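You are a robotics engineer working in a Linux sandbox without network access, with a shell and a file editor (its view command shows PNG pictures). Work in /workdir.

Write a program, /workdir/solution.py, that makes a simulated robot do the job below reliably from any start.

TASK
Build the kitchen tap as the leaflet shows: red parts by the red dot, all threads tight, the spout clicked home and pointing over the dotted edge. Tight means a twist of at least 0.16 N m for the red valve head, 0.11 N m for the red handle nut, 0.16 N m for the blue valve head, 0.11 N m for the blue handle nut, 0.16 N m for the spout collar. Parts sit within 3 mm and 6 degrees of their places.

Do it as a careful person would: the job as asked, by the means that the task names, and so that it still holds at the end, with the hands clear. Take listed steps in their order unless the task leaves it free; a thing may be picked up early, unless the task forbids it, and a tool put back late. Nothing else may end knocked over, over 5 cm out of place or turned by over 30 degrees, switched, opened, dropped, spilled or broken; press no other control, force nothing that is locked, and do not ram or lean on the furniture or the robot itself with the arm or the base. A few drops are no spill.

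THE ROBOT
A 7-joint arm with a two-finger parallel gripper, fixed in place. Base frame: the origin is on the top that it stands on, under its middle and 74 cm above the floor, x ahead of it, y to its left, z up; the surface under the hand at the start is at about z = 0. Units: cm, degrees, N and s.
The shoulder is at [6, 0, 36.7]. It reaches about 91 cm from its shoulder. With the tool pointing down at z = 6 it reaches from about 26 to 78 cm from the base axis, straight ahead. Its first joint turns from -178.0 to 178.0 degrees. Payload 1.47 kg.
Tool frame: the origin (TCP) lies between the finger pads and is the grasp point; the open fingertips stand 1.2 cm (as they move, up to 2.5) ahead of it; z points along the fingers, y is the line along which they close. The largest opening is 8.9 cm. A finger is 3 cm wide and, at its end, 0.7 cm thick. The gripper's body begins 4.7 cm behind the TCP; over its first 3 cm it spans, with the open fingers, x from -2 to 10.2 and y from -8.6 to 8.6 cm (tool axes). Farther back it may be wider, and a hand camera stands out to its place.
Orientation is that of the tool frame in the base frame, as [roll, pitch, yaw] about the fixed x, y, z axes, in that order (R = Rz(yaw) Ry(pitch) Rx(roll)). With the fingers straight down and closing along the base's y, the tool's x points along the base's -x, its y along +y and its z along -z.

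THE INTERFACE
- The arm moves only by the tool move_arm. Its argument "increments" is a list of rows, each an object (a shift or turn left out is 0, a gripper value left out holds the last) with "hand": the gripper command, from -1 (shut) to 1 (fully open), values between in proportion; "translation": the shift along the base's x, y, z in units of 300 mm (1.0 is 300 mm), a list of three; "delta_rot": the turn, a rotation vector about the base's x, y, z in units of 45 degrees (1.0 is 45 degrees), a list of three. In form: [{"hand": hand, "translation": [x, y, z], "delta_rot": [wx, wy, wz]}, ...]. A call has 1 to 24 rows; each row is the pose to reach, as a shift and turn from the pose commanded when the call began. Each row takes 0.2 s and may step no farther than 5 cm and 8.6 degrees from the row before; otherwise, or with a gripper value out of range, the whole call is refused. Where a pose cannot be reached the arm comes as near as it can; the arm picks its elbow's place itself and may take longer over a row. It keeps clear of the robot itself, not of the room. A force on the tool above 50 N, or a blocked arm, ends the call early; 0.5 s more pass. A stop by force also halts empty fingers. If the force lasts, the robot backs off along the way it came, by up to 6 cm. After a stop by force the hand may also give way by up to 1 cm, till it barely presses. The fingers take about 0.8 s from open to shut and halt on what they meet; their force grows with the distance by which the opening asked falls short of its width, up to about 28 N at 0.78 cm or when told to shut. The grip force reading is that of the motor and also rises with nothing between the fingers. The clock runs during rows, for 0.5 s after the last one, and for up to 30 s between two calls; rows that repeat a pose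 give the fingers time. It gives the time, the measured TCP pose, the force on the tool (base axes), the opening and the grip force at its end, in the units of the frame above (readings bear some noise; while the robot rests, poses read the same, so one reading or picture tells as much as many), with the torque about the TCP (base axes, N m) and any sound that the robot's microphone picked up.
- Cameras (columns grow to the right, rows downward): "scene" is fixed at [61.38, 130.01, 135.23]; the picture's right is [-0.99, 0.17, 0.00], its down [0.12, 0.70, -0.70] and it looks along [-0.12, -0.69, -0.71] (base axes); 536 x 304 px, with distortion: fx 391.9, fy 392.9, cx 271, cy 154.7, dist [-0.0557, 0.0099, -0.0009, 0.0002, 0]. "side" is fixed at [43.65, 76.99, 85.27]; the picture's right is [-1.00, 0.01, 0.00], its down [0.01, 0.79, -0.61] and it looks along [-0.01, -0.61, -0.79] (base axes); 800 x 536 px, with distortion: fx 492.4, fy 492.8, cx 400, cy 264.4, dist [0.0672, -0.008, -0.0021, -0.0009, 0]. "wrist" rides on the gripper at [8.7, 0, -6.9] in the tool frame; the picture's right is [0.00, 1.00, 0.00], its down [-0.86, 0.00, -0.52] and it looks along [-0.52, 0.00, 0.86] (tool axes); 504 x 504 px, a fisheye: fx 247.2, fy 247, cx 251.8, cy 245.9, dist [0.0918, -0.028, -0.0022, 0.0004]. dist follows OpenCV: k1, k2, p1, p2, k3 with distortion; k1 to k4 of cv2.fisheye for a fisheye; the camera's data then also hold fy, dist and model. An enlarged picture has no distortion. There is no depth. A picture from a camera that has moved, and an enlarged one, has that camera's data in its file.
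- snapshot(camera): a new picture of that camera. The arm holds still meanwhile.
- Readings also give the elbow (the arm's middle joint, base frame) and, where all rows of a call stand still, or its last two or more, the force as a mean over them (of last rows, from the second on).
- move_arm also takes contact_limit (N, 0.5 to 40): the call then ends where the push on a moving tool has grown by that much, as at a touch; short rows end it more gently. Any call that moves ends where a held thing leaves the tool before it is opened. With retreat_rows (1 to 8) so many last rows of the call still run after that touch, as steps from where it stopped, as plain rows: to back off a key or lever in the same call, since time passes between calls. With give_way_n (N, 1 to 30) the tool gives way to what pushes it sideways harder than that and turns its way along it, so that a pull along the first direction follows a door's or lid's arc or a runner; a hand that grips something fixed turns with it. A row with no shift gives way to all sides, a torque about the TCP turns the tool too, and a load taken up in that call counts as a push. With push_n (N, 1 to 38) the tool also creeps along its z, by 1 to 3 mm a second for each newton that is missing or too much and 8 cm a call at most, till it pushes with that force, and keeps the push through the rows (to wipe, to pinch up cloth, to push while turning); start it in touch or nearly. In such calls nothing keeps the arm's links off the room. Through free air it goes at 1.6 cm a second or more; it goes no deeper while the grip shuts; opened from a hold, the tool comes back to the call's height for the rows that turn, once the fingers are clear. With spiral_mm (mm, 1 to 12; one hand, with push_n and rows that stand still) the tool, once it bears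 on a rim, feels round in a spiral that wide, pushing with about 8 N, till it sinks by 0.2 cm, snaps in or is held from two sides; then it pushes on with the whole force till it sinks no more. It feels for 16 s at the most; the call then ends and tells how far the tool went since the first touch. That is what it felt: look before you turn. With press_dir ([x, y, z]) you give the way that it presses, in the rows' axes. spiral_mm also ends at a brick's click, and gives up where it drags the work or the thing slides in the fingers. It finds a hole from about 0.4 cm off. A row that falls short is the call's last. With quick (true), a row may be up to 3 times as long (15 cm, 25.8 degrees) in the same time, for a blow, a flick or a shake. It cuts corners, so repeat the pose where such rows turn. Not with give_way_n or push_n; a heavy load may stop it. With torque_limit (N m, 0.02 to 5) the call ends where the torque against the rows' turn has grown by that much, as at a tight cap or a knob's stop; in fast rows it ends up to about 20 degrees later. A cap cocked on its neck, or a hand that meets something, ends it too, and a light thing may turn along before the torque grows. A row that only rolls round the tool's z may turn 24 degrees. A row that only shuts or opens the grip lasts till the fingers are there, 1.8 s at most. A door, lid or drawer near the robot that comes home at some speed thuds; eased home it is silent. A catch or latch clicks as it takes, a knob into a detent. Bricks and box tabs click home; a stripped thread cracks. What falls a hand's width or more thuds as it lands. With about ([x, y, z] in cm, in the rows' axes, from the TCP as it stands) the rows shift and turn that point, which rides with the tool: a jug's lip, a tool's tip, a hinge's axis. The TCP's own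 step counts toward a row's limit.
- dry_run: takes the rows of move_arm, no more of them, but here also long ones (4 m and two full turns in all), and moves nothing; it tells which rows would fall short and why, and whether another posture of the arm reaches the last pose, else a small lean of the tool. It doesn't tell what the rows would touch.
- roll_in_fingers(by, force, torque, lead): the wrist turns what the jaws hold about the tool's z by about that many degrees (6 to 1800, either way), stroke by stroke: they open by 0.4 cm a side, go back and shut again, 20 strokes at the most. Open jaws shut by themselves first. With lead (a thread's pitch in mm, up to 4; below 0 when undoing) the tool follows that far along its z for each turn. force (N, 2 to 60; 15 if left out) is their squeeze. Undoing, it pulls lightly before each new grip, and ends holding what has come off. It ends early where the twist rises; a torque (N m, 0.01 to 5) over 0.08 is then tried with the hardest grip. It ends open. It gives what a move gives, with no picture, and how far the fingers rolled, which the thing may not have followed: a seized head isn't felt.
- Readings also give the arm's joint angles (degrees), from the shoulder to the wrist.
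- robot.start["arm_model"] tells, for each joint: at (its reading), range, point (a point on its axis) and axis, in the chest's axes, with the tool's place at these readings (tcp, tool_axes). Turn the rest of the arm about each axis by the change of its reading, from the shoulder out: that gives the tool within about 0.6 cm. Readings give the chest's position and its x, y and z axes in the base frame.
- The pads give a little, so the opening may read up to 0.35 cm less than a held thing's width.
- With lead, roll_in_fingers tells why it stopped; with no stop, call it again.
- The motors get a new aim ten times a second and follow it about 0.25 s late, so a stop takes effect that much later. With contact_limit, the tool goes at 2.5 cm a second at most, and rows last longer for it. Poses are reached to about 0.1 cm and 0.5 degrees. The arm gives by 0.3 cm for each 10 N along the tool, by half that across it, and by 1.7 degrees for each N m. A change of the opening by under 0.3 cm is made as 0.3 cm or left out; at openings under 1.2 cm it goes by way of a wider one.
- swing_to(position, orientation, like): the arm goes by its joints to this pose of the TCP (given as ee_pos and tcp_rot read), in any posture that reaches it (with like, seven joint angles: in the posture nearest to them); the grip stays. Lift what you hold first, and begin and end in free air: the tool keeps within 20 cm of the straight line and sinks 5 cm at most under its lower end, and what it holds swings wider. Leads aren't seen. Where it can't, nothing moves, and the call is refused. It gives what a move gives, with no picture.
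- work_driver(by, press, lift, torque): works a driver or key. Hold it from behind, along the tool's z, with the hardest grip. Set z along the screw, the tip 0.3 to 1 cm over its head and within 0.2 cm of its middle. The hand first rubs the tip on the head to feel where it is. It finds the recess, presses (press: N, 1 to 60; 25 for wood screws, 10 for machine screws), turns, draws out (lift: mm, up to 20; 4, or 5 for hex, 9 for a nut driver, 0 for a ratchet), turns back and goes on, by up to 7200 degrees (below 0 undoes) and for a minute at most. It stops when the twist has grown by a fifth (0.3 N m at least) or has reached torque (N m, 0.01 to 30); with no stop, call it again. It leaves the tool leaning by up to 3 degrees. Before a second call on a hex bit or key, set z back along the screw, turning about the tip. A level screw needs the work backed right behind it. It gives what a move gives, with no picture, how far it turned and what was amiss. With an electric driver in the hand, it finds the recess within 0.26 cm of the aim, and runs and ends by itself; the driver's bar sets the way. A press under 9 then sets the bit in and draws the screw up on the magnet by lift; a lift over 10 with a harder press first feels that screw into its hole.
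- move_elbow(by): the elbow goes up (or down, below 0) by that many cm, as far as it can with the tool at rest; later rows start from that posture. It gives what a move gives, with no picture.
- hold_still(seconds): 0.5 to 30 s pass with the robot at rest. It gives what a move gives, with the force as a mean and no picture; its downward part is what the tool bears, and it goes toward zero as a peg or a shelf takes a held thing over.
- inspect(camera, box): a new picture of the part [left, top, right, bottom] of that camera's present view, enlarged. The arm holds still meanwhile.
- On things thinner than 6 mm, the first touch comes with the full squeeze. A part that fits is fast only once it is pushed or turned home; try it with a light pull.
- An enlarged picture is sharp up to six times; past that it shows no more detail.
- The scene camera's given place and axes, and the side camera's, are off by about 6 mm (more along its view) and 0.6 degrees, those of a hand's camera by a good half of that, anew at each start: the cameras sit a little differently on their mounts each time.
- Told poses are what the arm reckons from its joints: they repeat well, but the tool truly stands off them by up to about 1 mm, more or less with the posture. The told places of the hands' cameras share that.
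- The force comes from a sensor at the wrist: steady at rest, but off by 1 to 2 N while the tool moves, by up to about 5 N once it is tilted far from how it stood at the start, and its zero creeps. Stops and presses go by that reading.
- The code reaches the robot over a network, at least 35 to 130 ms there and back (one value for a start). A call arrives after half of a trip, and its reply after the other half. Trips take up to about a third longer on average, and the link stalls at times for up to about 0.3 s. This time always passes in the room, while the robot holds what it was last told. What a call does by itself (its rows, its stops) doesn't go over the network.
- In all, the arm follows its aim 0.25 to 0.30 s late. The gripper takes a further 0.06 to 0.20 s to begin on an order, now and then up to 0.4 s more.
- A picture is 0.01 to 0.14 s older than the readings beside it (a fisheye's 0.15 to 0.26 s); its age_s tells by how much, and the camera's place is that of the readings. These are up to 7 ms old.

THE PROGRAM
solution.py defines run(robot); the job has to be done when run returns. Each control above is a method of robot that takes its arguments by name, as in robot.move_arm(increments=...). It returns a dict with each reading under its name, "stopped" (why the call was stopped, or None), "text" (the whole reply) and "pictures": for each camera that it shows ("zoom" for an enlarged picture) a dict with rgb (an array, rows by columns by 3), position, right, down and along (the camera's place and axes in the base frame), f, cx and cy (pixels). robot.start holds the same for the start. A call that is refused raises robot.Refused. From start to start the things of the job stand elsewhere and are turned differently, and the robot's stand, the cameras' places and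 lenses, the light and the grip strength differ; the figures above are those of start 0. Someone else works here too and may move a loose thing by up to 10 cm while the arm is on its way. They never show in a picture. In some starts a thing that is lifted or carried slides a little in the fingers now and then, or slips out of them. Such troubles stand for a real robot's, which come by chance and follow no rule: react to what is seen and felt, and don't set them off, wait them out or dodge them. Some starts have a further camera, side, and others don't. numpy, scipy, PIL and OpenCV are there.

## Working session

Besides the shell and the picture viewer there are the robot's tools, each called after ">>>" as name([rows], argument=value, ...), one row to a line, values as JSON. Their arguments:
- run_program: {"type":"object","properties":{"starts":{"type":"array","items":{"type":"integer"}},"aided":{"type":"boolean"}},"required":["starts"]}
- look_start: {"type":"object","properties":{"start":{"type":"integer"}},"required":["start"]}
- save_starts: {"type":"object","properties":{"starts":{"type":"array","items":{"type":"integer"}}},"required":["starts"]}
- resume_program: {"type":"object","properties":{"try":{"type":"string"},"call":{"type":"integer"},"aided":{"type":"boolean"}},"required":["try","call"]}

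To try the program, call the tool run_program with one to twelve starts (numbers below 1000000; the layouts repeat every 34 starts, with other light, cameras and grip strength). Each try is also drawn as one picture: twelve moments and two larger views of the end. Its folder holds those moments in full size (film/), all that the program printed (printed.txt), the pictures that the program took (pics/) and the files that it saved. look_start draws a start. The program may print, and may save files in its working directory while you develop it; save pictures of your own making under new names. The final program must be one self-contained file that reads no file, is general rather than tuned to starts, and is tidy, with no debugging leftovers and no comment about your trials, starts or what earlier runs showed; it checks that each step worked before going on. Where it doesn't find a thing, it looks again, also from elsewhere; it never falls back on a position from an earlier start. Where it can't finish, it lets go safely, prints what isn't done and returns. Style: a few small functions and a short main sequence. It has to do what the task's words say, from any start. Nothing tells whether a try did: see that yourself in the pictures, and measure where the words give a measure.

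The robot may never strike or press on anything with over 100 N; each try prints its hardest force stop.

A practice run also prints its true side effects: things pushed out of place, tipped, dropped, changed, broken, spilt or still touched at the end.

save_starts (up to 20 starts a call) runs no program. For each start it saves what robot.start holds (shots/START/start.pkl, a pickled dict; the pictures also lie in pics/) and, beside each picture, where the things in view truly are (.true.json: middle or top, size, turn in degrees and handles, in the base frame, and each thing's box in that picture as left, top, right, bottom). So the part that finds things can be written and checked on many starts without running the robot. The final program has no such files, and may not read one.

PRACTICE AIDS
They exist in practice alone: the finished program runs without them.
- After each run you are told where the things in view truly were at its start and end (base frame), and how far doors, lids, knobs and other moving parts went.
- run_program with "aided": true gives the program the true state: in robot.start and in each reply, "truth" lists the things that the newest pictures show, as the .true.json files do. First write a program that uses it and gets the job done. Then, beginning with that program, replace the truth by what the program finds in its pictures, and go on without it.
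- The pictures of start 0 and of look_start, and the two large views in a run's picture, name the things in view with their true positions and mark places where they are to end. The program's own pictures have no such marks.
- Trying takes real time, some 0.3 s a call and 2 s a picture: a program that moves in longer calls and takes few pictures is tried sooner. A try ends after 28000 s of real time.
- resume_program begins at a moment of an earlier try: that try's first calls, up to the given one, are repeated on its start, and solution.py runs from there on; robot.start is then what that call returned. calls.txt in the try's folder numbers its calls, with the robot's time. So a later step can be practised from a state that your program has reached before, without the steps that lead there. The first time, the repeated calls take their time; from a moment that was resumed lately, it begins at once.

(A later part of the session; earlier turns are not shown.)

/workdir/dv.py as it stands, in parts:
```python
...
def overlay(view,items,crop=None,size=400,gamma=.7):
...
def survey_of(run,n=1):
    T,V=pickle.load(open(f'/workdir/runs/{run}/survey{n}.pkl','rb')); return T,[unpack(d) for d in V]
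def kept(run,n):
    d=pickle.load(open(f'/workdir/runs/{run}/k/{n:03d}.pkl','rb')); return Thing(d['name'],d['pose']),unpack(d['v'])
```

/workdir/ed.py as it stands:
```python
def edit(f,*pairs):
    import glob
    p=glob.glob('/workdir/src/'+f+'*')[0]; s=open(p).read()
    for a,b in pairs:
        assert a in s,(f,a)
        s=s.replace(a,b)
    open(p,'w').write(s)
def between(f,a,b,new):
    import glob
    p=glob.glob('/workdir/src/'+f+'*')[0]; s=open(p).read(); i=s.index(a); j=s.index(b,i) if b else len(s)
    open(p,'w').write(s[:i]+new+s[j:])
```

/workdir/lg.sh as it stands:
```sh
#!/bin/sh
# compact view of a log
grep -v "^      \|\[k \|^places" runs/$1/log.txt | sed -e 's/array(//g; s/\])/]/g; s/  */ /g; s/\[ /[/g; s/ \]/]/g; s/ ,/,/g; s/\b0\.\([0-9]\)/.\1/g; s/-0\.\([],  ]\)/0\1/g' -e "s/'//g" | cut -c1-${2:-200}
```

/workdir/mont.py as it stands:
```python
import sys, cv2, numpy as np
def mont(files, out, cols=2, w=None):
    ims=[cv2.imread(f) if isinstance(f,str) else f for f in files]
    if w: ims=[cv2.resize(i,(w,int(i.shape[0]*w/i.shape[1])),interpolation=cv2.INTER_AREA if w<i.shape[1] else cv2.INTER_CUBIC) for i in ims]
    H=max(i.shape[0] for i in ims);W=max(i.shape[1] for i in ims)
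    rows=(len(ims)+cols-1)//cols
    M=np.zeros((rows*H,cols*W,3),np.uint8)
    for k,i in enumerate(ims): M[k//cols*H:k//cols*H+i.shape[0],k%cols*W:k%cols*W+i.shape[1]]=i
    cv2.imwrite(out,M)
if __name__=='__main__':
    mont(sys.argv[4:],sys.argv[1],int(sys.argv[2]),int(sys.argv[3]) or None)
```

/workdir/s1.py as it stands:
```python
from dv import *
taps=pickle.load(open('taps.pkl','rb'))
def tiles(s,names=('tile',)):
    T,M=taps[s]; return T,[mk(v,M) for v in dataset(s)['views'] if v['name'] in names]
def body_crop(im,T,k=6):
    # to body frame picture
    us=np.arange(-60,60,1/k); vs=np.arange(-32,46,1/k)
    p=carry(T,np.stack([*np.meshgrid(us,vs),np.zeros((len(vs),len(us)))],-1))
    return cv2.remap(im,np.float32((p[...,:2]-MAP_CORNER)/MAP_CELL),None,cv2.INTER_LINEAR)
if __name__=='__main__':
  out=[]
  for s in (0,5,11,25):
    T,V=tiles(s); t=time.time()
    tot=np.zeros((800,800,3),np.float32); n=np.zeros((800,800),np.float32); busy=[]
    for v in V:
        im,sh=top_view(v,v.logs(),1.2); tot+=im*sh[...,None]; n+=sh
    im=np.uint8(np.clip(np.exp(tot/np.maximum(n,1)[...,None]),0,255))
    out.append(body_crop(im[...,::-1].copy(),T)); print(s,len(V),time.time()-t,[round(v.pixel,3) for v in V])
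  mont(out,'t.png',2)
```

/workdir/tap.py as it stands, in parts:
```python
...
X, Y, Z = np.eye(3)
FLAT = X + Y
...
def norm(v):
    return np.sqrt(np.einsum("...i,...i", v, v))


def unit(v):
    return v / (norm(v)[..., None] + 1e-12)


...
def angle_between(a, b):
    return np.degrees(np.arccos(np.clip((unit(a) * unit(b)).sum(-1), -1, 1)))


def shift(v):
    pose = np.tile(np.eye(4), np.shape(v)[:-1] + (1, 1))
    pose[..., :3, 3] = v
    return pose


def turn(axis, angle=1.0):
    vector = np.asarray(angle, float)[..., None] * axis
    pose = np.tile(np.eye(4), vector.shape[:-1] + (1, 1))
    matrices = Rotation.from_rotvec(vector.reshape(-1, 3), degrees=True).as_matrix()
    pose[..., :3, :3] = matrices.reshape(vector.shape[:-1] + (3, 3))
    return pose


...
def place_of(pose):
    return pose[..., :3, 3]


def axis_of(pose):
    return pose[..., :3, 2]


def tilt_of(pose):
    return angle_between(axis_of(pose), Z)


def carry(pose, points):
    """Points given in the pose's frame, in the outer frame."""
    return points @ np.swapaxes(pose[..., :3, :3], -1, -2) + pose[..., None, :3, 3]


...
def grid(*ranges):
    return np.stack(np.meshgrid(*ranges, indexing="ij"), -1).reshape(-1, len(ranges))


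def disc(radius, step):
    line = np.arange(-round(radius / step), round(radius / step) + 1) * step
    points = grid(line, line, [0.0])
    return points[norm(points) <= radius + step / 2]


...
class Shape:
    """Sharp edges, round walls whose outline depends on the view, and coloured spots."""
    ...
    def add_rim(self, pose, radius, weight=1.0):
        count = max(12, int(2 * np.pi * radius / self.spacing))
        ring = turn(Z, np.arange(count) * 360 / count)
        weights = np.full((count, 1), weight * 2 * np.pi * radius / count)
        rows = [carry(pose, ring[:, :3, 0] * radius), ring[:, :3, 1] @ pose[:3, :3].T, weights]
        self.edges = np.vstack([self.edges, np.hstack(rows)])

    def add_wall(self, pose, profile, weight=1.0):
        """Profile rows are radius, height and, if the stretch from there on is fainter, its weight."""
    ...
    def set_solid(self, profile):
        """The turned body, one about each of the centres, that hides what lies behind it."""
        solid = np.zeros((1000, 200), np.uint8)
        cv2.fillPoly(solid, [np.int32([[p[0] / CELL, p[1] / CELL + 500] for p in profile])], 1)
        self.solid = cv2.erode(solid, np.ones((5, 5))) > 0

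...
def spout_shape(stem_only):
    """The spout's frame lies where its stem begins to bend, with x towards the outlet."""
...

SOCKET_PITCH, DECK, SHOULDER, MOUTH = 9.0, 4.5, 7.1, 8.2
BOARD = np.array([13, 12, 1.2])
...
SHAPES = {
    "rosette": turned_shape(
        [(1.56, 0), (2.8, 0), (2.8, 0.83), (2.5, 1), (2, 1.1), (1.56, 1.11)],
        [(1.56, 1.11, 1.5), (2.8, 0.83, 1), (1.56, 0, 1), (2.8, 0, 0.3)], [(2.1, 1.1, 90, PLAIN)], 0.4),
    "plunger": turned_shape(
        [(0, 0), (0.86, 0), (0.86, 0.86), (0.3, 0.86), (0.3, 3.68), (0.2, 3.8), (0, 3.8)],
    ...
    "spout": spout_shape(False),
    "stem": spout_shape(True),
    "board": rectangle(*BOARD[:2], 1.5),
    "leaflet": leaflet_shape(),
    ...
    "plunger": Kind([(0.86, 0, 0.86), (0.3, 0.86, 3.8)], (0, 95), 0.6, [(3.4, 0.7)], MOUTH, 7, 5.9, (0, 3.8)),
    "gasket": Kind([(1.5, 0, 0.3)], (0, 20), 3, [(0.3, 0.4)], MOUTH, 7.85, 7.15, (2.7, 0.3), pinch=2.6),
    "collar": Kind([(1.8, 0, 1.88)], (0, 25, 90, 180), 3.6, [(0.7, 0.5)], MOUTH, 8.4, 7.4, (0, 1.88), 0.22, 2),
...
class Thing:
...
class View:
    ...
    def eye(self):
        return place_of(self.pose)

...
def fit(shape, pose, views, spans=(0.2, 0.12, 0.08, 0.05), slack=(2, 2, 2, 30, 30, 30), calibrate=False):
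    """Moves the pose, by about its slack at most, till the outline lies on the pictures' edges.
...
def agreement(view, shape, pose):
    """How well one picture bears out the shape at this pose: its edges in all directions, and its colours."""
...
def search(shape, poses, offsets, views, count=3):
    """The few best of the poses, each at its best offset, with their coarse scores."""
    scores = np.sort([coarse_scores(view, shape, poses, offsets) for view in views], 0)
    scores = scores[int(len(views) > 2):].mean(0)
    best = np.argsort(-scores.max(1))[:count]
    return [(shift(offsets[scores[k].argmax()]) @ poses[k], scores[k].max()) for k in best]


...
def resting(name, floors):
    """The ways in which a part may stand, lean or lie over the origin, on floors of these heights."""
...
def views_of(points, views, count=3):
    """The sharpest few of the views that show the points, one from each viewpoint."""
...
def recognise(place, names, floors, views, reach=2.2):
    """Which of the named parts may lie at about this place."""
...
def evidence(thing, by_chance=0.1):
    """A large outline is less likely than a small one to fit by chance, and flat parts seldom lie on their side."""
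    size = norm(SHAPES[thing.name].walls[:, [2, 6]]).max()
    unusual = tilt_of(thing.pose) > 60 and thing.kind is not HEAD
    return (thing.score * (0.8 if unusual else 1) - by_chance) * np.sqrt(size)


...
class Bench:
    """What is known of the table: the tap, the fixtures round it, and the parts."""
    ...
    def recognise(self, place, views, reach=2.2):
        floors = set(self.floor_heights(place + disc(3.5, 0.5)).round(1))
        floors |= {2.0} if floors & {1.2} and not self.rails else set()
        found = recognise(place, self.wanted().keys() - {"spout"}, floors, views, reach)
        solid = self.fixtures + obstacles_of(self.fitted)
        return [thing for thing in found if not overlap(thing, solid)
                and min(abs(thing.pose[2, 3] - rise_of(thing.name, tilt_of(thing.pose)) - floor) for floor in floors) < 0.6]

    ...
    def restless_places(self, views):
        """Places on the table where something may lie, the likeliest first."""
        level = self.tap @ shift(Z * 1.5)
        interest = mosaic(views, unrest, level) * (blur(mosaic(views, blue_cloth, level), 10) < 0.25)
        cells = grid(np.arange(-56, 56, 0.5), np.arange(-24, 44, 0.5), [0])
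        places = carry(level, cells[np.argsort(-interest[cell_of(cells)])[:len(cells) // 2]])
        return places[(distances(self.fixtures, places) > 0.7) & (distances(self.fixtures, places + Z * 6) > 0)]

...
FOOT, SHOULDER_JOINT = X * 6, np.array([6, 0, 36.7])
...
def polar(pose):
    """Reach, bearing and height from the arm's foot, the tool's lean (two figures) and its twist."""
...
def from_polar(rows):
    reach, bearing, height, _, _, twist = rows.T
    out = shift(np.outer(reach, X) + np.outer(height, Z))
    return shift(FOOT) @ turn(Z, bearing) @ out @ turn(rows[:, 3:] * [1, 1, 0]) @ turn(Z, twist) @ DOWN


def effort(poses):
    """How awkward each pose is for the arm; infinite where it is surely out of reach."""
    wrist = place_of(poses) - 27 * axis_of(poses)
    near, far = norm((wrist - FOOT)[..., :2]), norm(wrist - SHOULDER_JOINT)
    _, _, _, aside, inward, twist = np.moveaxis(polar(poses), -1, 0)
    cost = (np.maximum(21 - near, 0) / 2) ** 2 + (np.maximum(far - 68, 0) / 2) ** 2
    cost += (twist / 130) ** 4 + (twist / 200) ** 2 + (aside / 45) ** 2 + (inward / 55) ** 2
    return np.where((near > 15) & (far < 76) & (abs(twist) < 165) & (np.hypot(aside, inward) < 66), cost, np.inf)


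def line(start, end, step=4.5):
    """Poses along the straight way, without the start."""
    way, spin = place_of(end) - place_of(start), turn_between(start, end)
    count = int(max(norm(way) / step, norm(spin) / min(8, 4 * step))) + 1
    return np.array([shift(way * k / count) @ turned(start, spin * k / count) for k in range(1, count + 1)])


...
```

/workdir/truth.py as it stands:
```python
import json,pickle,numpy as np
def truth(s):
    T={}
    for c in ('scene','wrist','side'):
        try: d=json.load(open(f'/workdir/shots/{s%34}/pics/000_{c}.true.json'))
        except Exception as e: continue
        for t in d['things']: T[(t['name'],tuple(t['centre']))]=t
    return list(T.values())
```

View /workdir/runs/015_start0/film.png

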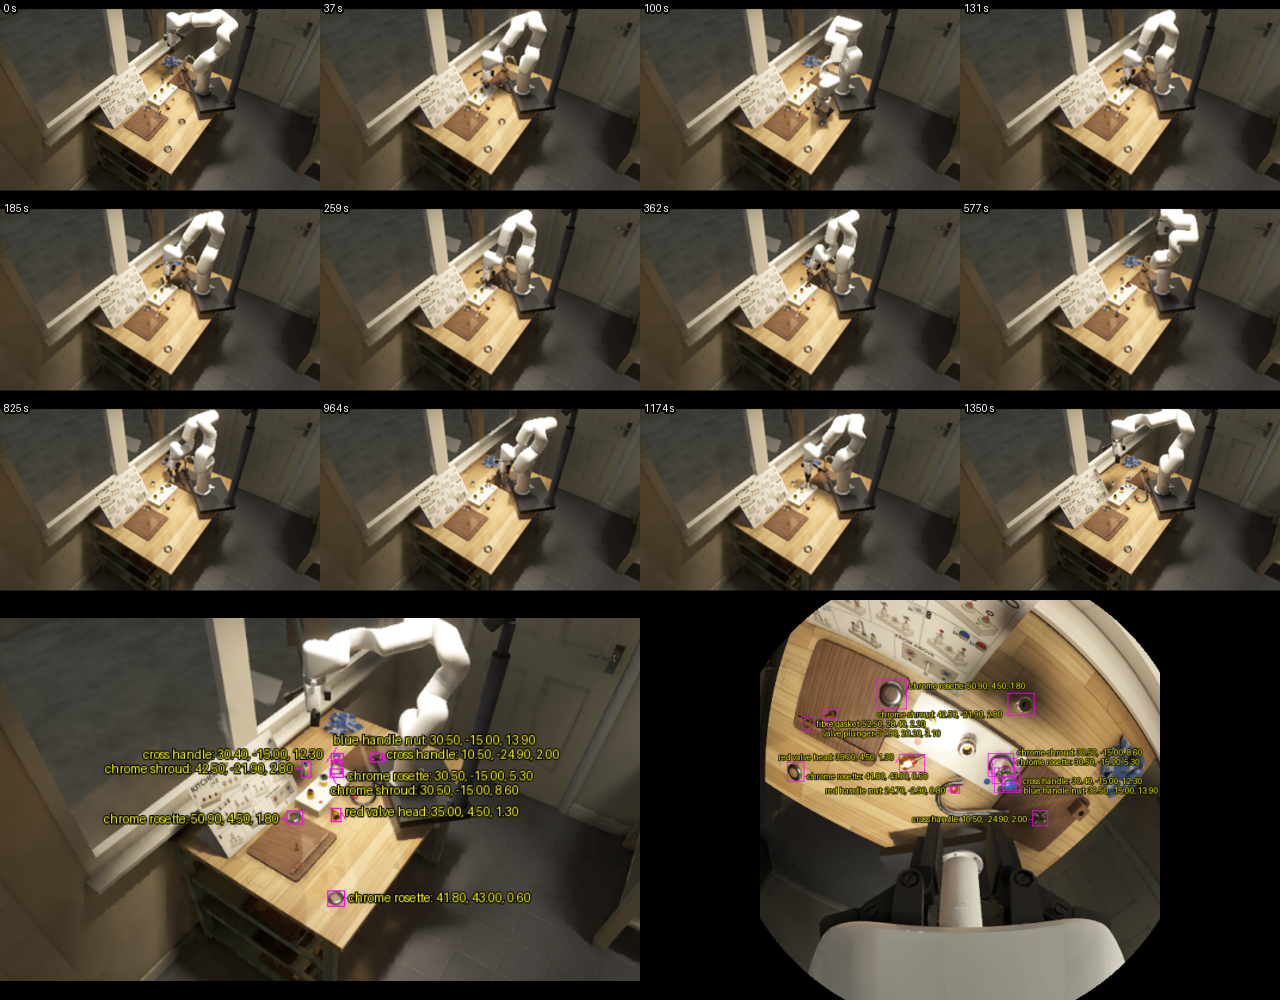

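```bash
cd /workdir; ls runs/015_start12/k | tail -2; cat > s17.py <<'E'
from dv import *
import sys
ims=[]
for run,ns in (('015_start0',(57,58,59,60)),('015_start12',None)):
    if ns is None:
        m=max(int(f[-7:-4]) for f in glob.glob(f'runs/{run}/k/*.pkl')); ns=range(m-3,m+1)
    for n in ns:
        t,v=kept(run,n); ims.append(overlay(v,[(t.name,t.pose)],size=380))
mont(ims,'t.png',4)
E
./py s17.py
```

```text
040.jpg
040.pkl
```

View /workdir/t.png

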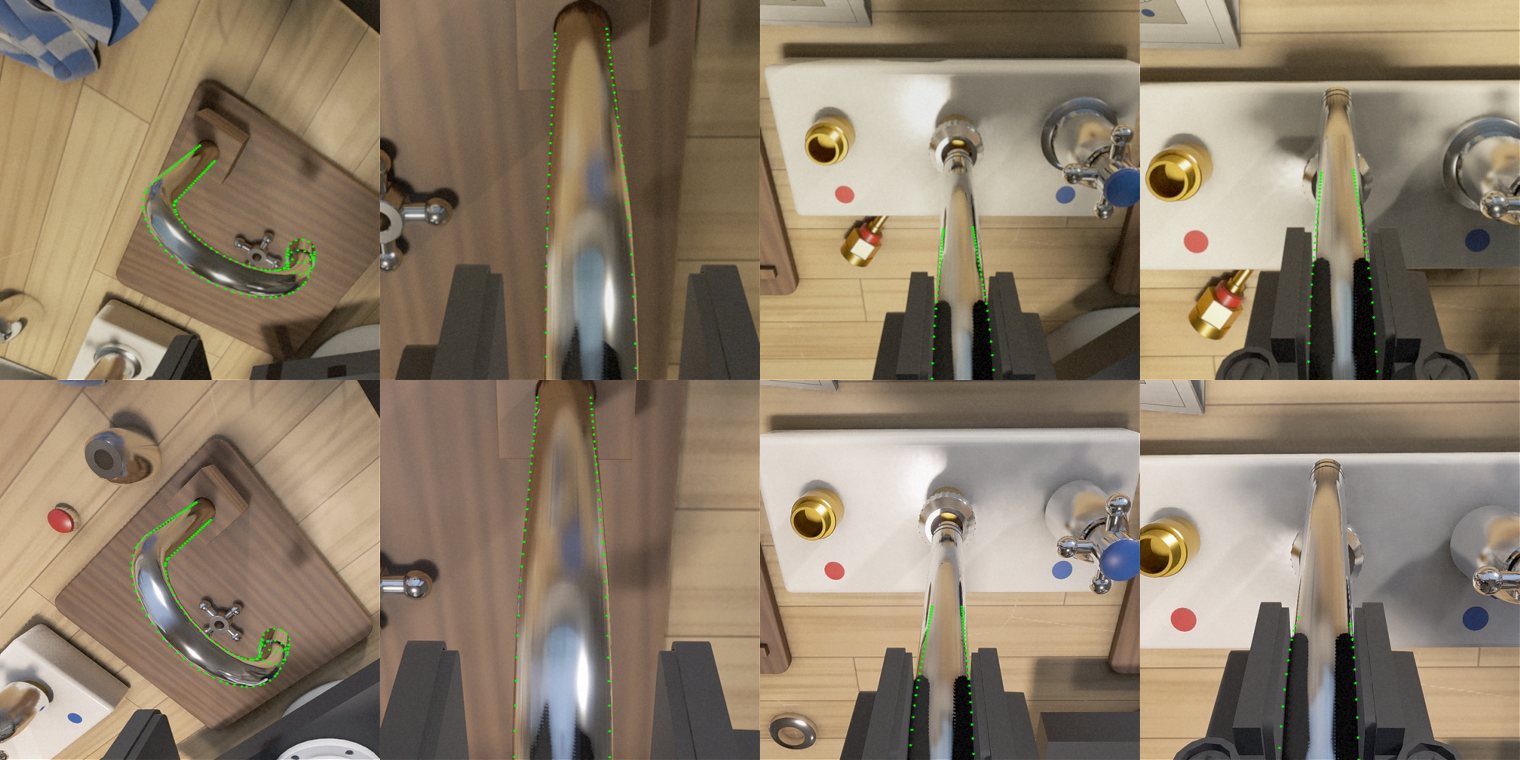

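```bash
cd /workdir; cat > s17.py <<'E'
from dv import *
ims=[]
for run,n,c in (('015_start0',59,(260,215)),('015_start0',60,(262,135)),('015_start12',39,(248,200)),('015_start12',40,(245,125))):
    t,v=kept(run,n); print(v.rgb.shape,v.pixel)
    k=v.rgb.shape[0]/504; x,y=int(c[0]*k),int(c[1]*k); h=int(45*k)
    ims.append(cv2.resize(v.rgb[y-h:y+h,x-h:x+h,::-1],(380,380),interpolation=cv2.INTER_CUBIC))
mont(ims,'t.png',4)
E
./py s17.py; ls start0/pics; ls runs/012*/ | head -20
```

```text
(504, 504, 3) 0.03795972318864107
(504, 504, 3) 0.03699213639027198
(504, 504, 3) 0.03789789315130886
(504, 504, 3) 0.036942497170487636
000_scene.json
000_scene.png
000_side.json
000_side.png
000_wrist.json
000_wrist.png
calls.txt
film
film.png
foot.pkl
foot2.pkl
keep.png
log.txt
pics
printed.txt
solution.py
```

View /workdir/t.png

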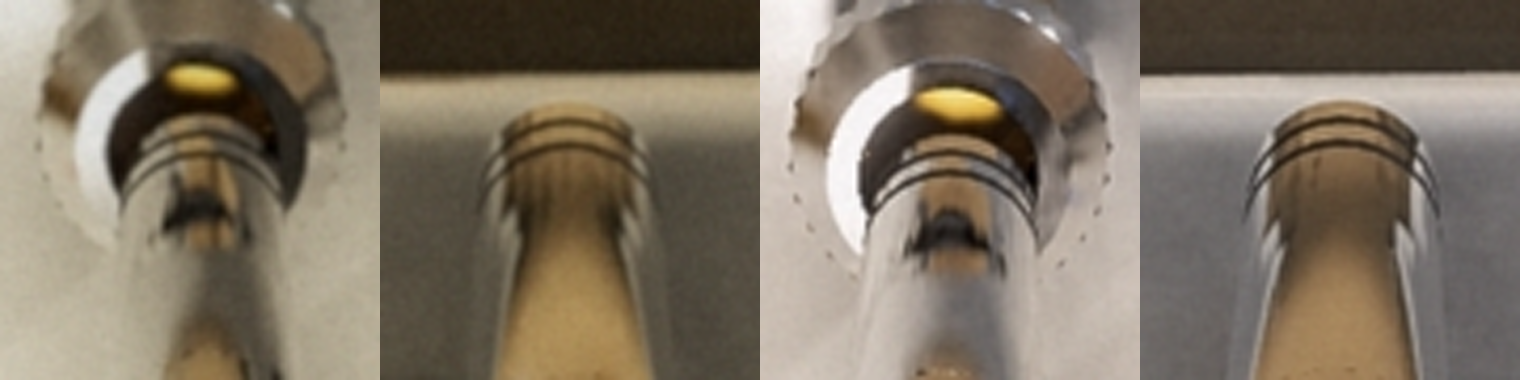

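```bash
cd /workdir; ./lg.sh 015_start4 200 | grep -A40 "== red nut"; echo ......; ./lg.sh 015_start7 200 | grep -A45 "== red head"; echo ......; ./lg.sh 015_start11 200 | grep -A45 "== gasket -1"
```

```text
== red nut 1 clock 901.1 real 1715
 examined red nut [29.79 15.97 1.03] []
 examined red nut [37.26 15.87 1.86] [(red nut, .3, 172, .38), (red nut, .19, 176, .68)]
 bedded 172.62 [.04 .02 .94] .3 .09
TROUBLE there is no room to take the red nut
 examined red nut [36.93 15.67 1.84] [(red nut, .31, 174, .34), (red nut, .2, 170, .56)]
 bedded 174.17 [0 -.01 1.28] .31 .09
TROUBLE there is no room to take the red nut
 examined red nut [36.99 15.63 1.51] [(red nut, .26, 168, .16), (red nut, .35, 168, .15)]
 bedded 168.42 [-.02 .08 1.35] .35 .09
TROUBLE there is no room to take the red nut
 examined red nut [36.86 15.65 1.43] [(red nut, .28, 174, .14), (red nut, .25, 175, .1)]
 bedded 174.86 [-.01 0. 1.29] .28 .08
TROUBLE there is no room to take the red nut
 examined red nut [36.97 15.62 1.51] [(red nut, .32, 173, .11), (red nut, .35, 167, .13)]
 bedded 167.89 [-.03 .08 1.34] .35 .08
TROUBLE there is no room to take the red nut
 examined red nut [36.85 15.64 1.46] [(red nut, .27, 174, .11), (red nut, .34, 173, .09)]
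 bedded 173.38 [0 .03 1.39] .34 .09
TROUBLE there is no room to take the red nut
......
== red head 1 clock 488.3 real 992
 examined red head [48.33 12.46 1.21] [(red head, .48, 98, .07), (red head, .48, 100, .12)]
 bedded 98.41 [-.07 .05 2.07] .48 .03
 last look [65.79 37.85 1.24] moved [-.02 0. -.02] .36 hold [-1.74 0. -1.82] tool [69.33 32.82 3.22 -.05 -4.01 -24.91] False
 gripped 3.15 27.8 off [.07 .02 .02] F [-.6 .1 .1]
 in hand ([-.03, .01, -.05], [.02, 1.27, -.09], .37) ([-.07, .01, -.04], [.02, 1.74, -.11], .47) ([-.29, 0, .02], [-.02, 27.5, -.57], .24)
 set down [-.02 .03 -.01] at [20.78 -2.26 2.79] 89.78
 examined red head [20.78 -2.26 2.79] [(red head, .5, 104, .6), (red head, .42, 102, .62)]
 bedded 104.43 [0 -.01 2.2] .5 .04
 last look [56.95 8.28 2.35] moved [.03 -.03 .04] .36 hold [-1.69 0. -.55] tool [51.54 9.15 4.13 -32.77 27.32 49.56] False
 gripped 3.19 28.4 off [0 -.02 .02] F [-.9 -1.7 0.]
 in hand ([-.02, .05, -.04], [.02, -.04, .04], .62) ([-.04, .05, -.02], [.02, -.12, .04], .61) ([-.4, .02, .59], [.29, -1.14, .53], .33)
 set down [.07 .11 -.03] at [32.9 -2.27 4.47] .31
 examined red head [32.9 -2.27 4.47] [(red head, .59, 0, .03), (red head, .16, 5, .87), (red nut, .23, 42, 1.51), (red nut, .13, 34, 1.75)]
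 bedded .24 [0. 0. .01] .59 .6
TROUBLE there is no room to take the red head
 short None out of reach, approached as far as the arm can: row 3 (row 3: joint 6 at its end (1 is at the shoulder); short by 1.3 cm and .0 degrees)
 examined red head [32.89 -2.26 4.45] [(red head, .58, 0, .02), (red head, .19, 9, .66), (red nut, .17, 45, 1.51), (red nut, .14, 34, 1.54)]
 bedded .19 [0. 0 0.] .58 .57
TROUBLE there is no room to take the red head
 short None out of reach, approached as far as the arm can: row 3 (row 3: joint 6 at its end (1 is at the shoulder); short by 1.3 cm and .0 degrees)
 examined red head [32.89 -2.26 4.47] [(red head, .59, 0, .06), (red head, .17, 5, .8), (red nut, .2, 31, 1.7), (red nut, .17, 40, 1.53)]
 bedded .2 [0. 0. .01] .59 .59
TROUBLE there is no room to take the red head
 short None out of reach, approached as far as the arm can: row 2 (row 2: joint 6 at its end (1 is at the shoulder); short by .7 cm and .0 degrees)
 examined red head [32.87 -2.25 4.42] [(red head, .59, 0, .02), (red head, .22, 3, .52), (red nut, .18, 41, 1.87), (red nut, .15, 42, 1.54)]
 bedded .18 [0. 0. .01] .59 .59
TROUBLE there is no room to take the red head
 short None out of reach, approached as far as the arm can: row 2 (row 2: joint 6 at its end (1 is at the shoulder); short by .7 cm and .0 degrees)
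 examined red head [32.87 -2.26 4.45] [(red head, .6, 0, .01), (red head, .27, 2, .69), (red nut, .2, 45, 1.59), (red nut, .15, 41, 1.6)]
 bedded .16 [0. 0 .01] .6 .6
TROUBLE there is no room to take the red head
 short None out of reach, approached as far as the arm can: row 3 (row 3: joint 6 at its end (1 is at the shoulder); short by 1.3 cm and .0 degrees)
 examined red head [32.87 -2.26 4.45] [(red head, .6, 0, .03), (red head, .21, 3, .54), (red nut, .15, 29, 1.68), (red nut, .17, 39, 1.56)]
 bedded .29 [0. 0 0.] .6 .6
TROUBLE there is no room to take the red head
......
== gasket -1 clock 234.4 real 565
 examined gasket [29.69 15.16 2.13] [(gasket, .62, 0, .17), (gasket, .46, 3, .16), (collar, .18, 20, .55), (collar, .17, 20, .6)]
 bedded .6 [0 0. 0] .62 .61
 last look [16.96 -.31 2.18] moved [0 .01 -.02] .56 hold [1.18 0. 2.18] tool [12.17 -1.46 4.35 -.39 18.54 1.55] True
 touched short by [.02 -.02 -.02] [.2 -.3 .4]
 gripped 2.62 11.8 off [.02 -.02 -.03] F [.1 1.7 11.]
 short stopped in row 2: the held thing left the tool; the commanded pose is now the measured one 
TROUBLE the gasket has slipped out
 examined gasket [29.69 15.17 2.19] [(gasket, .65, 0, .08), (gasket, .44, 4, .19), (collar, .19, 19, .65)]
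 bedded .84 [0. 0 .01] .65 .64
 last look [16.86 -.3 2.15] moved [0 0. -.03] .57 hold [1.2 0. 2.22] tool [12.08 -1.45 4.36 -.4 18.59 1.53] True
 touched short by [.03 .03 -.01] [-.2 -.4 1.3]
 short stopped in row 1: the held thing left the tool; the commanded pose is now the measured one 
 gripped 2.58 .2 off [.02 .02 -.01] F [1.7 -.7 2.7]
TROUBLE the fingers did not close on the gasket
 examined gasket [22.2 15.15 2.2] [(gasket, .56, 0, .12), (gasket, .36, 7, .24), (collar, .16, 10, 1.49), (collar, .15, 2, .55)]
 bedded .74 [0 0. 0] .56 .56
 last look [16.95 -7.8 2.15] moved [.01 -.01 .01] .61 hold [1.05 0. 2.3] tool [14.33 -32.99 4.45 -7.75 12.24 32.99] True
 touched short by [.06 -.01 -.07] [.2 -.2 1.1]
 short stopped in row 1: the held thing left the tool; the commanded pose is now the measured one 
 gripped 2.47 6.8 off [.06 0 -.08] F [1.3 .7 8.7]
 short stopped in row 3: the held thing left the tool; the commanded pose is now the measured one 
TROUBLE the gasket has slipped out
 examined gasket [22.33 15.36 1.9] [(gasket, .61, 0, .33), (gasket, .61, 0, .33), (collar, .15, 18, .54), (red nut, .24, 165, .34)]
 bedded .77 [0. 0 .01] .61 .6
 last look [16.89 -7.76 2.12] moved [0. 0 -.01] .59 hold [1.05 0. 2.31] tool [14.26 -32.99 4.42 -7.83 12.17 33.05] True
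 touched short by [-.08 -.04 -.05] [-.1 -.7 .8]
 short stopped in row 1: the held thing left the tool; the commanded pose is now the measured one 
 gripped 2.55 .0 off [-.03 .04 -.06] F [-.7 -.4 -.1]
TROUBLE the fingers did not close on the gasket
 examined gasket [29.67 15.35 2.06] [(gasket, .65, 1, .19), (gasket, .4, 5, .18), (collar, .13, 26, .51), (red nut, .18, 99, .39)]
 bedded 1.03 [0. 0 .01] .65 .63
 last look [16.66 -.24 2.19] moved [0. 0 .02] .64 hold [-.2 0. 2.72] tool [10.49 -1.36 4.91 -.45 22.44 1.39] True
 touched short by [-.04 -.02 -.13] [-.1 -.5 .2]
 short stopped in row 1: the held thing left the tool; the commanded pose is now the measured one 
 gripped 2.05 .0 off [-.05 -.03 -.12] F [.7 -.8 7.8]
TROUBLE the fingers did not close on the gasket
 examined gasket [37.12 15.08 2.03] [(gasket, .55, 0, .21), (gasket, .37, 8, .17), (collar, .14, 26, 1.1), (collar, .16, 30, .76)]
 bedded .28 [0 .01 .02] .55 .57
 last look [16.93 7.21 2.15] moved [-.01 -.03 -.01] .45 hold [1.04 0. 2.25] tool [13.99 31.08 4.4 7.16 12.41 -31.18] True
 touched short by [.03 .09 .01] [-1. 1.8 7.5]
 gripped 2.89 16.9 off [.03 .09 0] F [.7 1. 13.9]
 short stopped in row 3: the held thing left the tool; the commanded pose is now the measured one 
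TROUBLE the gasket has slipped out
```

```bash
cd /workdir; cat truth.py; cat s11.py; cat > s17.py <<'E'
from dv import *
for s in (4,25,7,14,33):
    for t in truth(s):
        if 'red handle nut' in t['name']: print(s,t)
m=max(int(f[-7:-4]) for f in glob.glob(f'runs/015_start4/k/*.pkl'))
ims=[]
for n in range(m-13,m-5):
    t,v=kept('015_start4',n); ims.append(overlay(v,[(t.name,t.pose)],crop=(place_of(t.pose),3.5),size=380)); print(place_of(t.pose))
mont(ims,'t.png',4)
st=pickle.load(open('shots/0/start.pkl','rb'))
for j in st['arm_model']['joints'] if isinstance(st['arm_model'],dict) else st['arm_model']: print(j)
print({k:v for k,v in st['arm_model'].items() if k!='joints'})
E
./py s17.py
```

```text
import json,pickle,numpy as np
def truth(s):
    T={}
    for c in ('scene','wrist','side'):
        try: d=json.load(open(f'/workdir/shots/{s%34}/pics/000_{c}.true.json'))
        except Exception as e: continue
        for t in d['things']: T[(t['name'],tuple(t['centre']))]=t
    return list(T.values())
from s1 import *
import tap
class FakeArm:
    def can_follow(s,*a): return True
for s in map(int,sys.argv[1:]):
    T,V=tiles(s); b=Bench(T); tr=truth(s)
    ob=pickle.load(open(f'bench{s}.pkl','rb'))
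    if not ob.boards: continue
    b.boards,b.floors,b.fixtures=ob.boards,ob.floors[:3],ob.fixtures; b.loose=[Thing(t.name,t.pose) for t in ob.loose]; b.rails=b.find_rails()
    for name,side in LEAFLET:
        c=[t for t in b.loose if t.name==name]
        if not c: b.fitted.append(Thing(name,b.seat(name,side))); continue
        t=c[0]
        if tilt_of(t.pose)<(35 if 'nut' in name else 12):
            t.pose=aligned(t.pose,Z); fl=b.floor_heights(place_of(t.pose)[None])[0]
            if name!='spout': t.pose[2,3]=fl+rise_of(name,0)
        msg=''; t0=time.time()
        for k in range(3):
            try: p=plan_for(FakeArm(),b,t,side)
            except Trouble as e: msg+=' NOPLAN'; break
            g=t.pose@p.hold; lean=angle_between(axis_of(p.hold),-Z)
            if lean>1 or not p.onto_tap: msg+=f' [h{place_of(p.hold)[:2].round(1)} {"tap" if p.onto_tap else "stand"} tilt {tilt_of(t.pose):.0f} lean {lean:.0f} pick {polar(g)[[0,3,4,5]].round()} put {polar(p.goal@p.hold)[[0,3,4,5]].round()} rest {tilt_of(p.goal):.0f} at {local(T,place_of(p.goal)).round()}]'
            if p.onto_tap: break
            t.pose=aligned(p.goal,Z) if tilt_of(p.goal)<50 else p.goal
            t.pose[2,3]=b.floor_heights(place_of(t.pose)[None])[0]+rise_of(name,tilt_of(t.pose))
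        if msg or time.time()-t0>3: print(s,name,msg,round(time.time()-t0,1))
        b.loose.remove(t); b.fitted.append(Thing(name,b.seat(name,side)))
4 {'name': 'red handle nut', 'centre': [23.4, -26.3, 0.8], 'size': [2.3, 2.2, 1.6], 'yaw': -46.0, 'tilt': 180, 'foot_top_z': [0.0, 1.6], 'box': [388, 463, 402, 479]}
25 {'name': 'red handle nut', 'centre': [29.0, -28.1, 0.8], 'size': [2.3, 2.2, 1.6], 'yaw': -10.0, 'tilt': 180, 'foot_top_z': [0.0, 1.6], 'box': [457, 360, 470, 374]}
7 {'name': 'red handle nut', 'centre': [0.9, -27.5, 1.3], 'size': [2.3, 2.2, 1.6], 'yaw': -157.0, 'tilt': 40, 'foot_top_z': [-0.2, 2.8], 'box': [481, 173, 489, 180]}
14 {'name': 'red handle nut', 'centre': [-2.9, -37.8, 1.3], 'size': [2.3, 2.2, 1.6], 'yaw': -174.0, 'tilt': 37, 'foot_top_z': [-0.3, 2.9], 'box': [492, 213, 501, 220]}
33 {'name': 'red handle nut', 'centre': [38.7, -9.6, 1.3], 'size': [2.3, 2.2, 1.6], 'yaw': 151.0, 'tilt': 37, 'foot_top_z': [-0.2, 2.8], 'box': [377, 186, 385, 194]}
[16.67 49.95  1.03]
[16.67 49.95  1.03]
[17.07 57.1   1.84]
[17.07 57.1   1.84]
[17.11 57.15  1.51]
[17.11 57.15  1.51]
[17.08 57.02  1.43]
[17.08 57.02  1.43]Traceback (most recent call last):
  File "/workdir/s17.py", line 11, in <module>
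    for j in st['arm_model']['joints'] if isinstance(st['arm_model'],dict) else st['arm_model']: print(j)
             ~~~~~~~~~~~~~~~^^^^^^^^^^
KeyError: 'joints'
```

View /workdir/t.png

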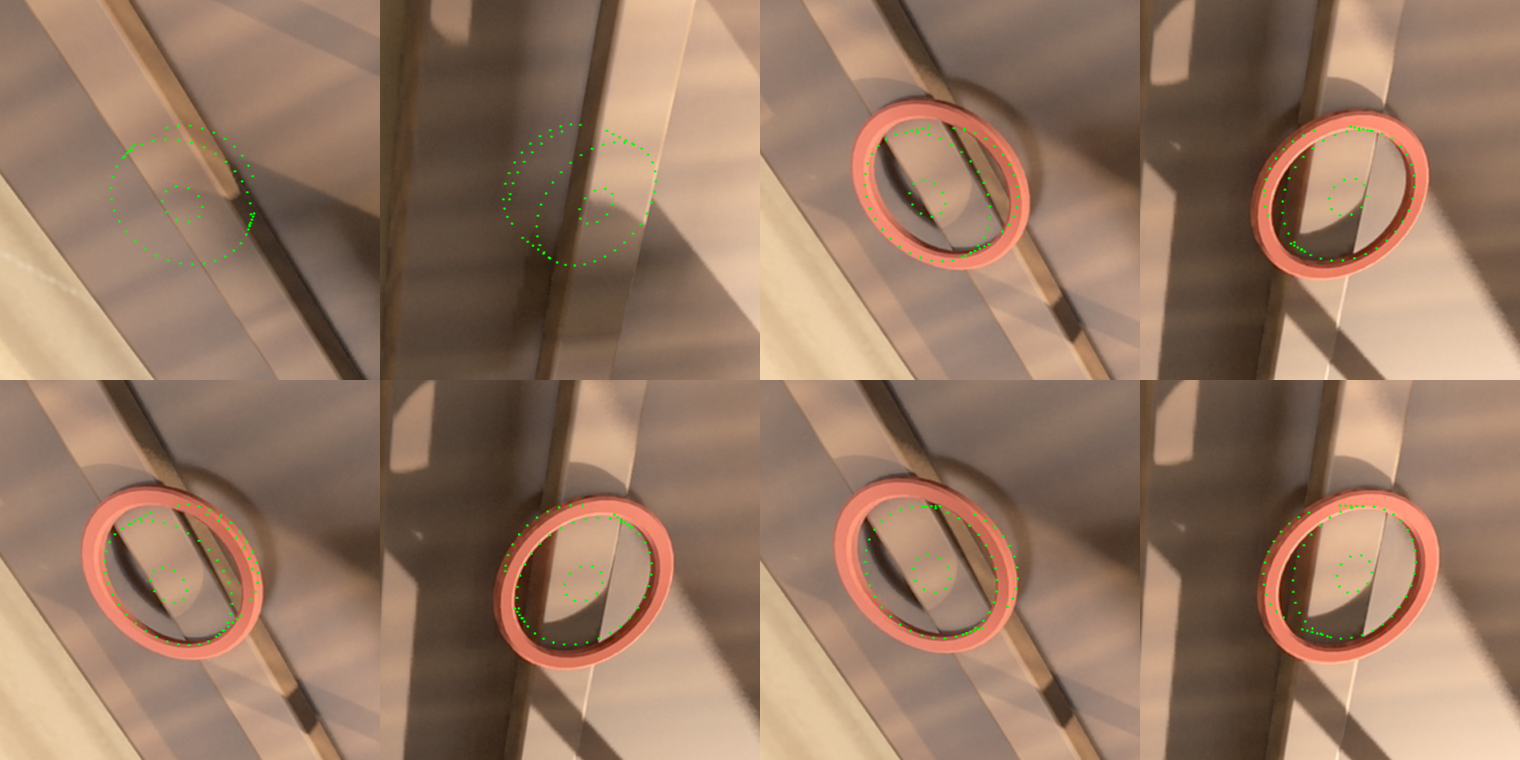

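```bash
cd /workdir; cat > s17.py <<'E'
from dv import *
st=pickle.load(open('shots/0/start.pkl','rb'))
print(st['arm_model'])
E
./py s17.py; grep "^places" runs/015_start4/log.txt | cut -c1-1200; grep "^tap" runs/015_start4/log.txt; cat s14.py
```

```text
{'at': [-56.11, -29.21, 5.16, 140.86, 2.65, 68.23, 127.29], 'range': [[-175.0, 175.0], [-116.0, 118.0], [-175.0, 175.0], [-3.0, 181.0], [-175.0, 175.0], [-95.0, 178.0], [-175.0, 175.0]], 'point': [[6.0, 0.0, 0.0], [6.0, 0.0, 0.0], [-1.97, 11.87, 25.58], [0.96, 8.34, 28.13], [22.32, -18.99, 22.64], [22.32, -18.99, 22.64], [26.93, -25.03, 12.95]], 'axis': [[0.0, 0.0, 1.0], [0.8301, 0.5576, 0.0], [-0.2721, 0.4051, 0.8728], [0.7829, 0.6205, -0.0439], [0.5642, -0.738, -0.3702], [0.7942, 0.6076, -0.001], [-0.0004, -0.0012, -1.0]], 'slides': [False, False, False, False, False, False, False], 'tcp': [26.93, -25.05, -2.03], 'tool_axes': [[-1.0, -0.0023, 0.0004], [-0.0023, 1.0, -0.0011], [-0.0004, -0.0012, -1.0]]}
places 79 [('spout', [-38.1, -1.7, 14.7], 2, 0.48), ('rosette', [45.9, 25.4, 0.8], 4, 0.46), ('rosette', [22.8, 25.6, 0.4], 2, 0.45), ('red head', [35.5, -0.0, 1.9], 98, 0.38), ('gasket', [22.1, 15.6, 2.0], 1, 0.48), ('rosette', [15.0, 16.4, 1.1], 18, 0.36), ('plunger', [31.0, 9.6, 3.3], 2, 0.4), ('gasket', [29.7, 15.6, 2.1], 13, 0.43), ('collar', [-36.6, 14.0, 2.1], 1, 0.38), ('shroud', [-32.0, -5.5, 3.7], 0, 0.31), ('plunger', [26.5, 7.5, 3.2], 2, 0.37), ('gasket', [37.2, 15.5, 2.1], 10, 0.41), ('shroud', [-23.7, -4.6, 3.4], 10, 0.27), ('handle', [-21.1, 7.0, 1.7], 5, 0.36), ('blue head', [20.7, 7.6, 4.9], 1, 0.25), ('blue nut', [-28.2, 14.3, 2.2], 30, 0.3), ('handle', [-30.1, 7.0, 1.7], 2, 0.3), ('red nut', [29.8, 16.0, 1.0], 166, 0.32)]
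places 79 [('spout', [-38.1, -1.7, 14.7], 2, 0.48), ('red nut', [37.3, 15.9, 1.9], 161, 0.34)]
tap seen 0.23
tap seen 0.42
tap [32.23 19.95  0.  ] 89.22 0.66
from dv import *
T,V=survey_of(sys.argv[1]); print(len(V),[round(v.pixel,3) for v in V])
mont([(v.rgb*(.6+.4*v.clear[...,None])).astype(np.uint8)[...,::-1] for v in V],'t.png',7,230)
```

```bash
cd /workdir; cat s1.py | head -30; cat > s17.py <<'E'
from dv import *
T,V=survey_of('015_start4',1)
d=pickle.load(open(sorted(glob.glob('runs/015_start4/st/*.pkl'))[0],'rb'))['bench']
b=Bench(T); b.__dict__.update(d); b.loose=[Thing(**t) for t in d['loose']]; b.fitted=[]
p=np.array([23.4,-26.3,.8])
P=b.restless_places(V); k=np.nonzero(norm((P-p)[:,:2])<1.5)[0]; print(len(P),k[:5])
near=views_of(p+disc(2.5,2.5),V); print(len(near),[v.pixel for v in near])
for t in b.recognise(p,near): print(t.name,place_of(t.pose),tilt_of(t.pose),t.score,evidence(t))
print(search(SHAPES['red nut'],shift(p*FLAT)@resting('red nut',[0]),disc(2.2,.16),near,2))
q=shift(p)@turn(X,180); q,s=fit(SHAPES['red nut'],q,near); print(place_of(q),tilt_of(q),s,[agreement(v,SHAPES['red nut'],q) for v in near])
mont([overlay(v,[],crop=(p,3),size=300) for v in near]+[overlay(v,[('red nut',q)],crop=(p,3),size=300) for v in near],'t.png',len(near))
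E
./py s17.py
```

```text
from dv import *
taps=pickle.load(open('taps.pkl','rb'))
def tiles(s,names=('tile',)):
    T,M=taps[s]; return T,[mk(v,M) for v in dataset(s)['views'] if v['name'] in names]
def body_crop(im,T,k=6):
    # to body frame picture
    us=np.arange(-60,60,1/k); vs=np.arange(-32,46,1/k)
    p=carry(T,np.stack([*np.meshgrid(us,vs),np.zeros((len(vs),len(us)))],-1))
    return cv2.remap(im,np.float32((p[...,:2]-MAP_CORNER)/MAP_CELL),None,cv2.INTER_LINEAR)
if __name__=='__main__':
  out=[]
  for s in (0,5,11,25):
    T,V=tiles(s); t=time.time()
    tot=np.zeros((800,800,3),np.float32); n=np.zeros((800,800),np.float32); busy=[]
    for v in V:
        im,sh=top_view(v,v.logs(),1.2); tot+=im*sh[...,None]; n+=sh
    im=np.uint8(np.clip(np.exp(tot/np.maximum(n,1)[...,None]),0,255))
    out.append(body_crop(im[...,::-1].copy(),T)); print(s,len(V),time.time()-t,[round(v.pixel,3) for v in V])
  mont(out,'t.png',2)
11340 [112 117 121 127 148]
2 [0.07654381142382408, 0.0815743908124183]
red nut [ 23.32 -26.     0.42] 168.10339854996337 0.2535361957860164 0.11949674929239334
blue nut [ 23.32 -26.     0.42] 168.10339854996337 0.2535361957860164 0.11949674929239334
[(array([[ -1.  ,   0.  ,   0.  ,  23.4 ],
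       [  0.  ,   1.  ,   0.  , -26.14],
       [ -0.  ,   0.  ,  -1.  ,   0.8 ],
       [  0.  ,   0.  ,   0.  ,   1.  ]]), 0.571343137254902), (array([[ -0.  ,   1.  ,  -0.  ,  23.24],
       [ -0.  ,  -0.  ,  -1.  , -25.98],
       [ -1.  ,   0.  ,   0.  ,   1.12],
       [  0.  ,   0.  ,   0.  ,   1.  ]]), 0.2655528642829681)]
[ 23.48 -26.1    0.9 ] 171.87205565381123 0.2680238094538335 [0.496782444549196, 0.039265174358470975]
```

View /workdir/t.png

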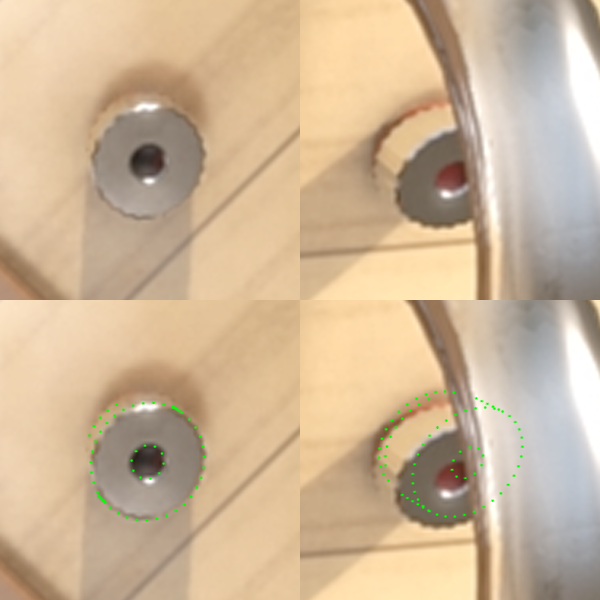

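```bash
cd /workdir; cat ed.py build.sh; cp -r src src_bak3; cat > e1.py <<'E'
from ed import *
edit('p2',('''SOCKET_PITCH, DECK,''','''def spout_foot_shape():
    """The end of the stem with its two dark seals, in the spout's frame."""
    shape = Shape(0.05, True)
    shape.add_wall(np.eye(4), [(0.83, -13.5), (0.83, -10)], 0.3)
    for radius, height in [(0.78, -13.5), (0.83, -12.97), (0.83, -12.83), (0.83, -12.37), (0.83, -12.23)]:
        shape.add_rim(shift(Z * height), radius)
    shape.centres = -12 * Z[None]
    shape.set_solid([(0, -1.5), (0.85, -1.5), (0.85, 8), (0, 8)])
    return shape


SOCKET_PITCH, DECK,'''),
('''    "stem": spout_shape(True),''','''    "stem": spout_shape(True),
    "spout foot": spout_foot_shape(),'''),
('''(0, 20), 3, [(0.3, 0.4)]''','''(0, 20), 3, [(0.1, 0.25)]'''))
between('p5','def effort(poses):','def line(','''def effort(poses):
    """How awkward each pose is for the arm; infinite where it is surely out of reach."""
    axis = axis_of(poses)
    back = place_of(poses) - 24.7 * axis - SHOULDER_JOINT
    wrist = back - 7.6 * unit(np.cross(axis, np.cross(back * FLAT, Z) * -1))
    near, span = norm(back[..., :2]), norm(wrist)
    _, _, _, aside, inward, twist = np.moveaxis(polar(poses), -1, 0)
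    cost = (np.maximum(16 - span, 0) / 1.5) ** 2 + (np.maximum(span - 61, 0) / 2) ** 2
    cost += (twist / 130) ** 4 + (twist / 200) ** 2 + (aside / 45) ** 2 + (inward / 55) ** 2
    in_reach = (near > 15) & (span > 13.8) & (span < 65.5) & (abs(twist) < 165) & (np.hypot(aside, inward) < 66)
    return np.where(in_reach, cost, np.inf)


''')
E
python3 e1.py && ./build.sh && cat > s17.py <<'E'
from dv import *
for r in ([20,0,6,0,0,0],[72,0,6,0,0,0],[20,30,12,0,0,0],[12.1,0,4.35,0,18.5,0],[40,0,6,30,0,0]):
    P=from_polar(np.array([r],float))[0]; ax=axis_of(P); back=place_of(P)-24.7*ax-SHOULDER_JOINT; e=unit(np.cross(ax,np.cross(back*FLAT,Z)*-1)); print(r,e,norm(back-7.6*e),effort(P))
ims=[]
for run,n in (('015_start0',59),('015_start0',60),('015_start12',39),('015_start12',40)):
    t,v=kept(run,n); sh=SHAPES['spout foot']
    swings=np.array([turn(Y,a)@t.pose for a in np.arange(-35,35.1,1)])
    R=[]
    for g,c in search(sh,swings,grid(np.arange(-.3,.31,.05),np.arange(-.3,.31,.1),[0]),[v],5):
        p,s=fit(sh,g,[v],(.08,.05,.04),(.2,.2,.05,.5,1,.5)); R.append((s,p)); print(n,round(c,2),round(s,2),carry(p,-13.5*Z[None])[0],place_of(p),angle_between(axis_of(p),-Z).round(1))
    p=max(R,key=lambda r:r[0])[1]
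    ims.append(overlay(v,[(sh,p)],crop=(carry(p,-12.7*Z[None])[0],1.5),size=380))
mont(ims,'t.png',4)
E
./py s17.py
```

```text
def edit(f,*pairs):
    import glob
    p=glob.glob('/workdir/src/'+f+'*')[0]; s=open(p).read()
    for a,b in pairs:
        assert a in s,(f,a)
        s=s.replace(a,b)
    open(p,'w').write(s)
def between(f,a,b,new):
    import glob
    p=glob.glob('/workdir/src/'+f+'*')[0]; s=open(p).read(); i=s.index(a); j=s.index(b,i) if b else len(s)
    open(p,'w').write(s[:i]+new+s[j:])
#!/bin/sh
# build.sh: development build; build.sh final: without the debug lines
cd /workdir && cat src/p*.py > tap.py
if [ "$1" = final ]; then grep -v '#D$' tap.py > solution.py; else cp tap.py solution.py; fi
[20, 0, 6, 0, 0, 0] [ 1.  0. -0.] 13.775340286178393 inf
[72, 0, 6, 0, 0, 0] [ 1.  0. -0.] 64.67889918667457 3.3835748064287037
[20, 30, 12, 0, 0, 0] [ 0.87  0.5  -0.  ] 12.400000000000379 inf
[12.1, 0, 4.35, 0, 18.5, 0] [ 0.95  0.   -0.32] 14.30038121373271 1.397008948596888
[40, 0, 6, 30, 0, 0] [ 0.94 -0.29 -0.17] 35.29729033924048 0.4444444444485469
59 0.87 0.25 [ 0.67  0.07 15.73] [0.39 0.04 2.23] 1.2
59 0.86 0.31 [ 0.35  0.14 15.75] [0.28 0.04 2.25] 0.5
59 0.86 0.1 [ 0.49  0.11 15.78] [0.66 0.14 2.28] 0.8
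59 0.85 0.1 [ 0.44  0.12 15.78] [0.87 0.16 2.29] 1.8
59 0.79 0.3 [ 0.27  0.13 15.79] [ 0.75 -0.05  2.3 ] 2.2
60 0.71 0.34 [ 0.34  0.11 15.89] [0.39 0.02 2.39] 0.5
60 0.71 0.37 [ 0.36  0.11 15.87] [0.19 0.02 2.38] 0.8
60 0.71 0.39 [ 0.23  0.11 15.88] [0.78 0.04 2.39] 2.3
60 0.68 0.28 [ 0.44  0.1  15.87] [ 0.29 -0.02  2.37] 0.8
60 0.66 0.35 [ 0.08  0.12 15.83] [0.87 0.02 2.35] 3.4
39 0.84 0.16 [ 0.53  0.18 16.11] [0.29 0.13 2.61] 1.1
39 0.84 0.12 [ 0.44  0.2  16.12] [0.51 0.11 2.62] 0.5
39 0.84 0.23 [ 0.52  0.03 16.09] [ 0.16 -0.12  2.6 ] 1.7
39 0.78 0.35 [ 0.23  0.22 16.1 ] [0.64 0.02 2.61] 2.0
39 0.76 0.35 [ 0.82  0.14 16.06] [0.25 0.02 2.58] 2.5
40 0.8 0.43 [-0.34  0.08 17.34] [ 1.65 -0.12  3.99] 8.5
40 0.78 0.42 [-0.33  0.08 17.34] [ 1.41 -0.12  3.96] 7.5
40 0.77 0.42 [-0.36  0.08 17.34] [ 1.76 -0.12  4.01] 9.1
40 0.73 0.51 [-0.75  0.13 17.35] [ 1.58 -0.06  4.06] 10.0
40 0.71 0.0 [-9.35  0.52 14.52] [-0.66  0.31  4.2 ] 40.1
```

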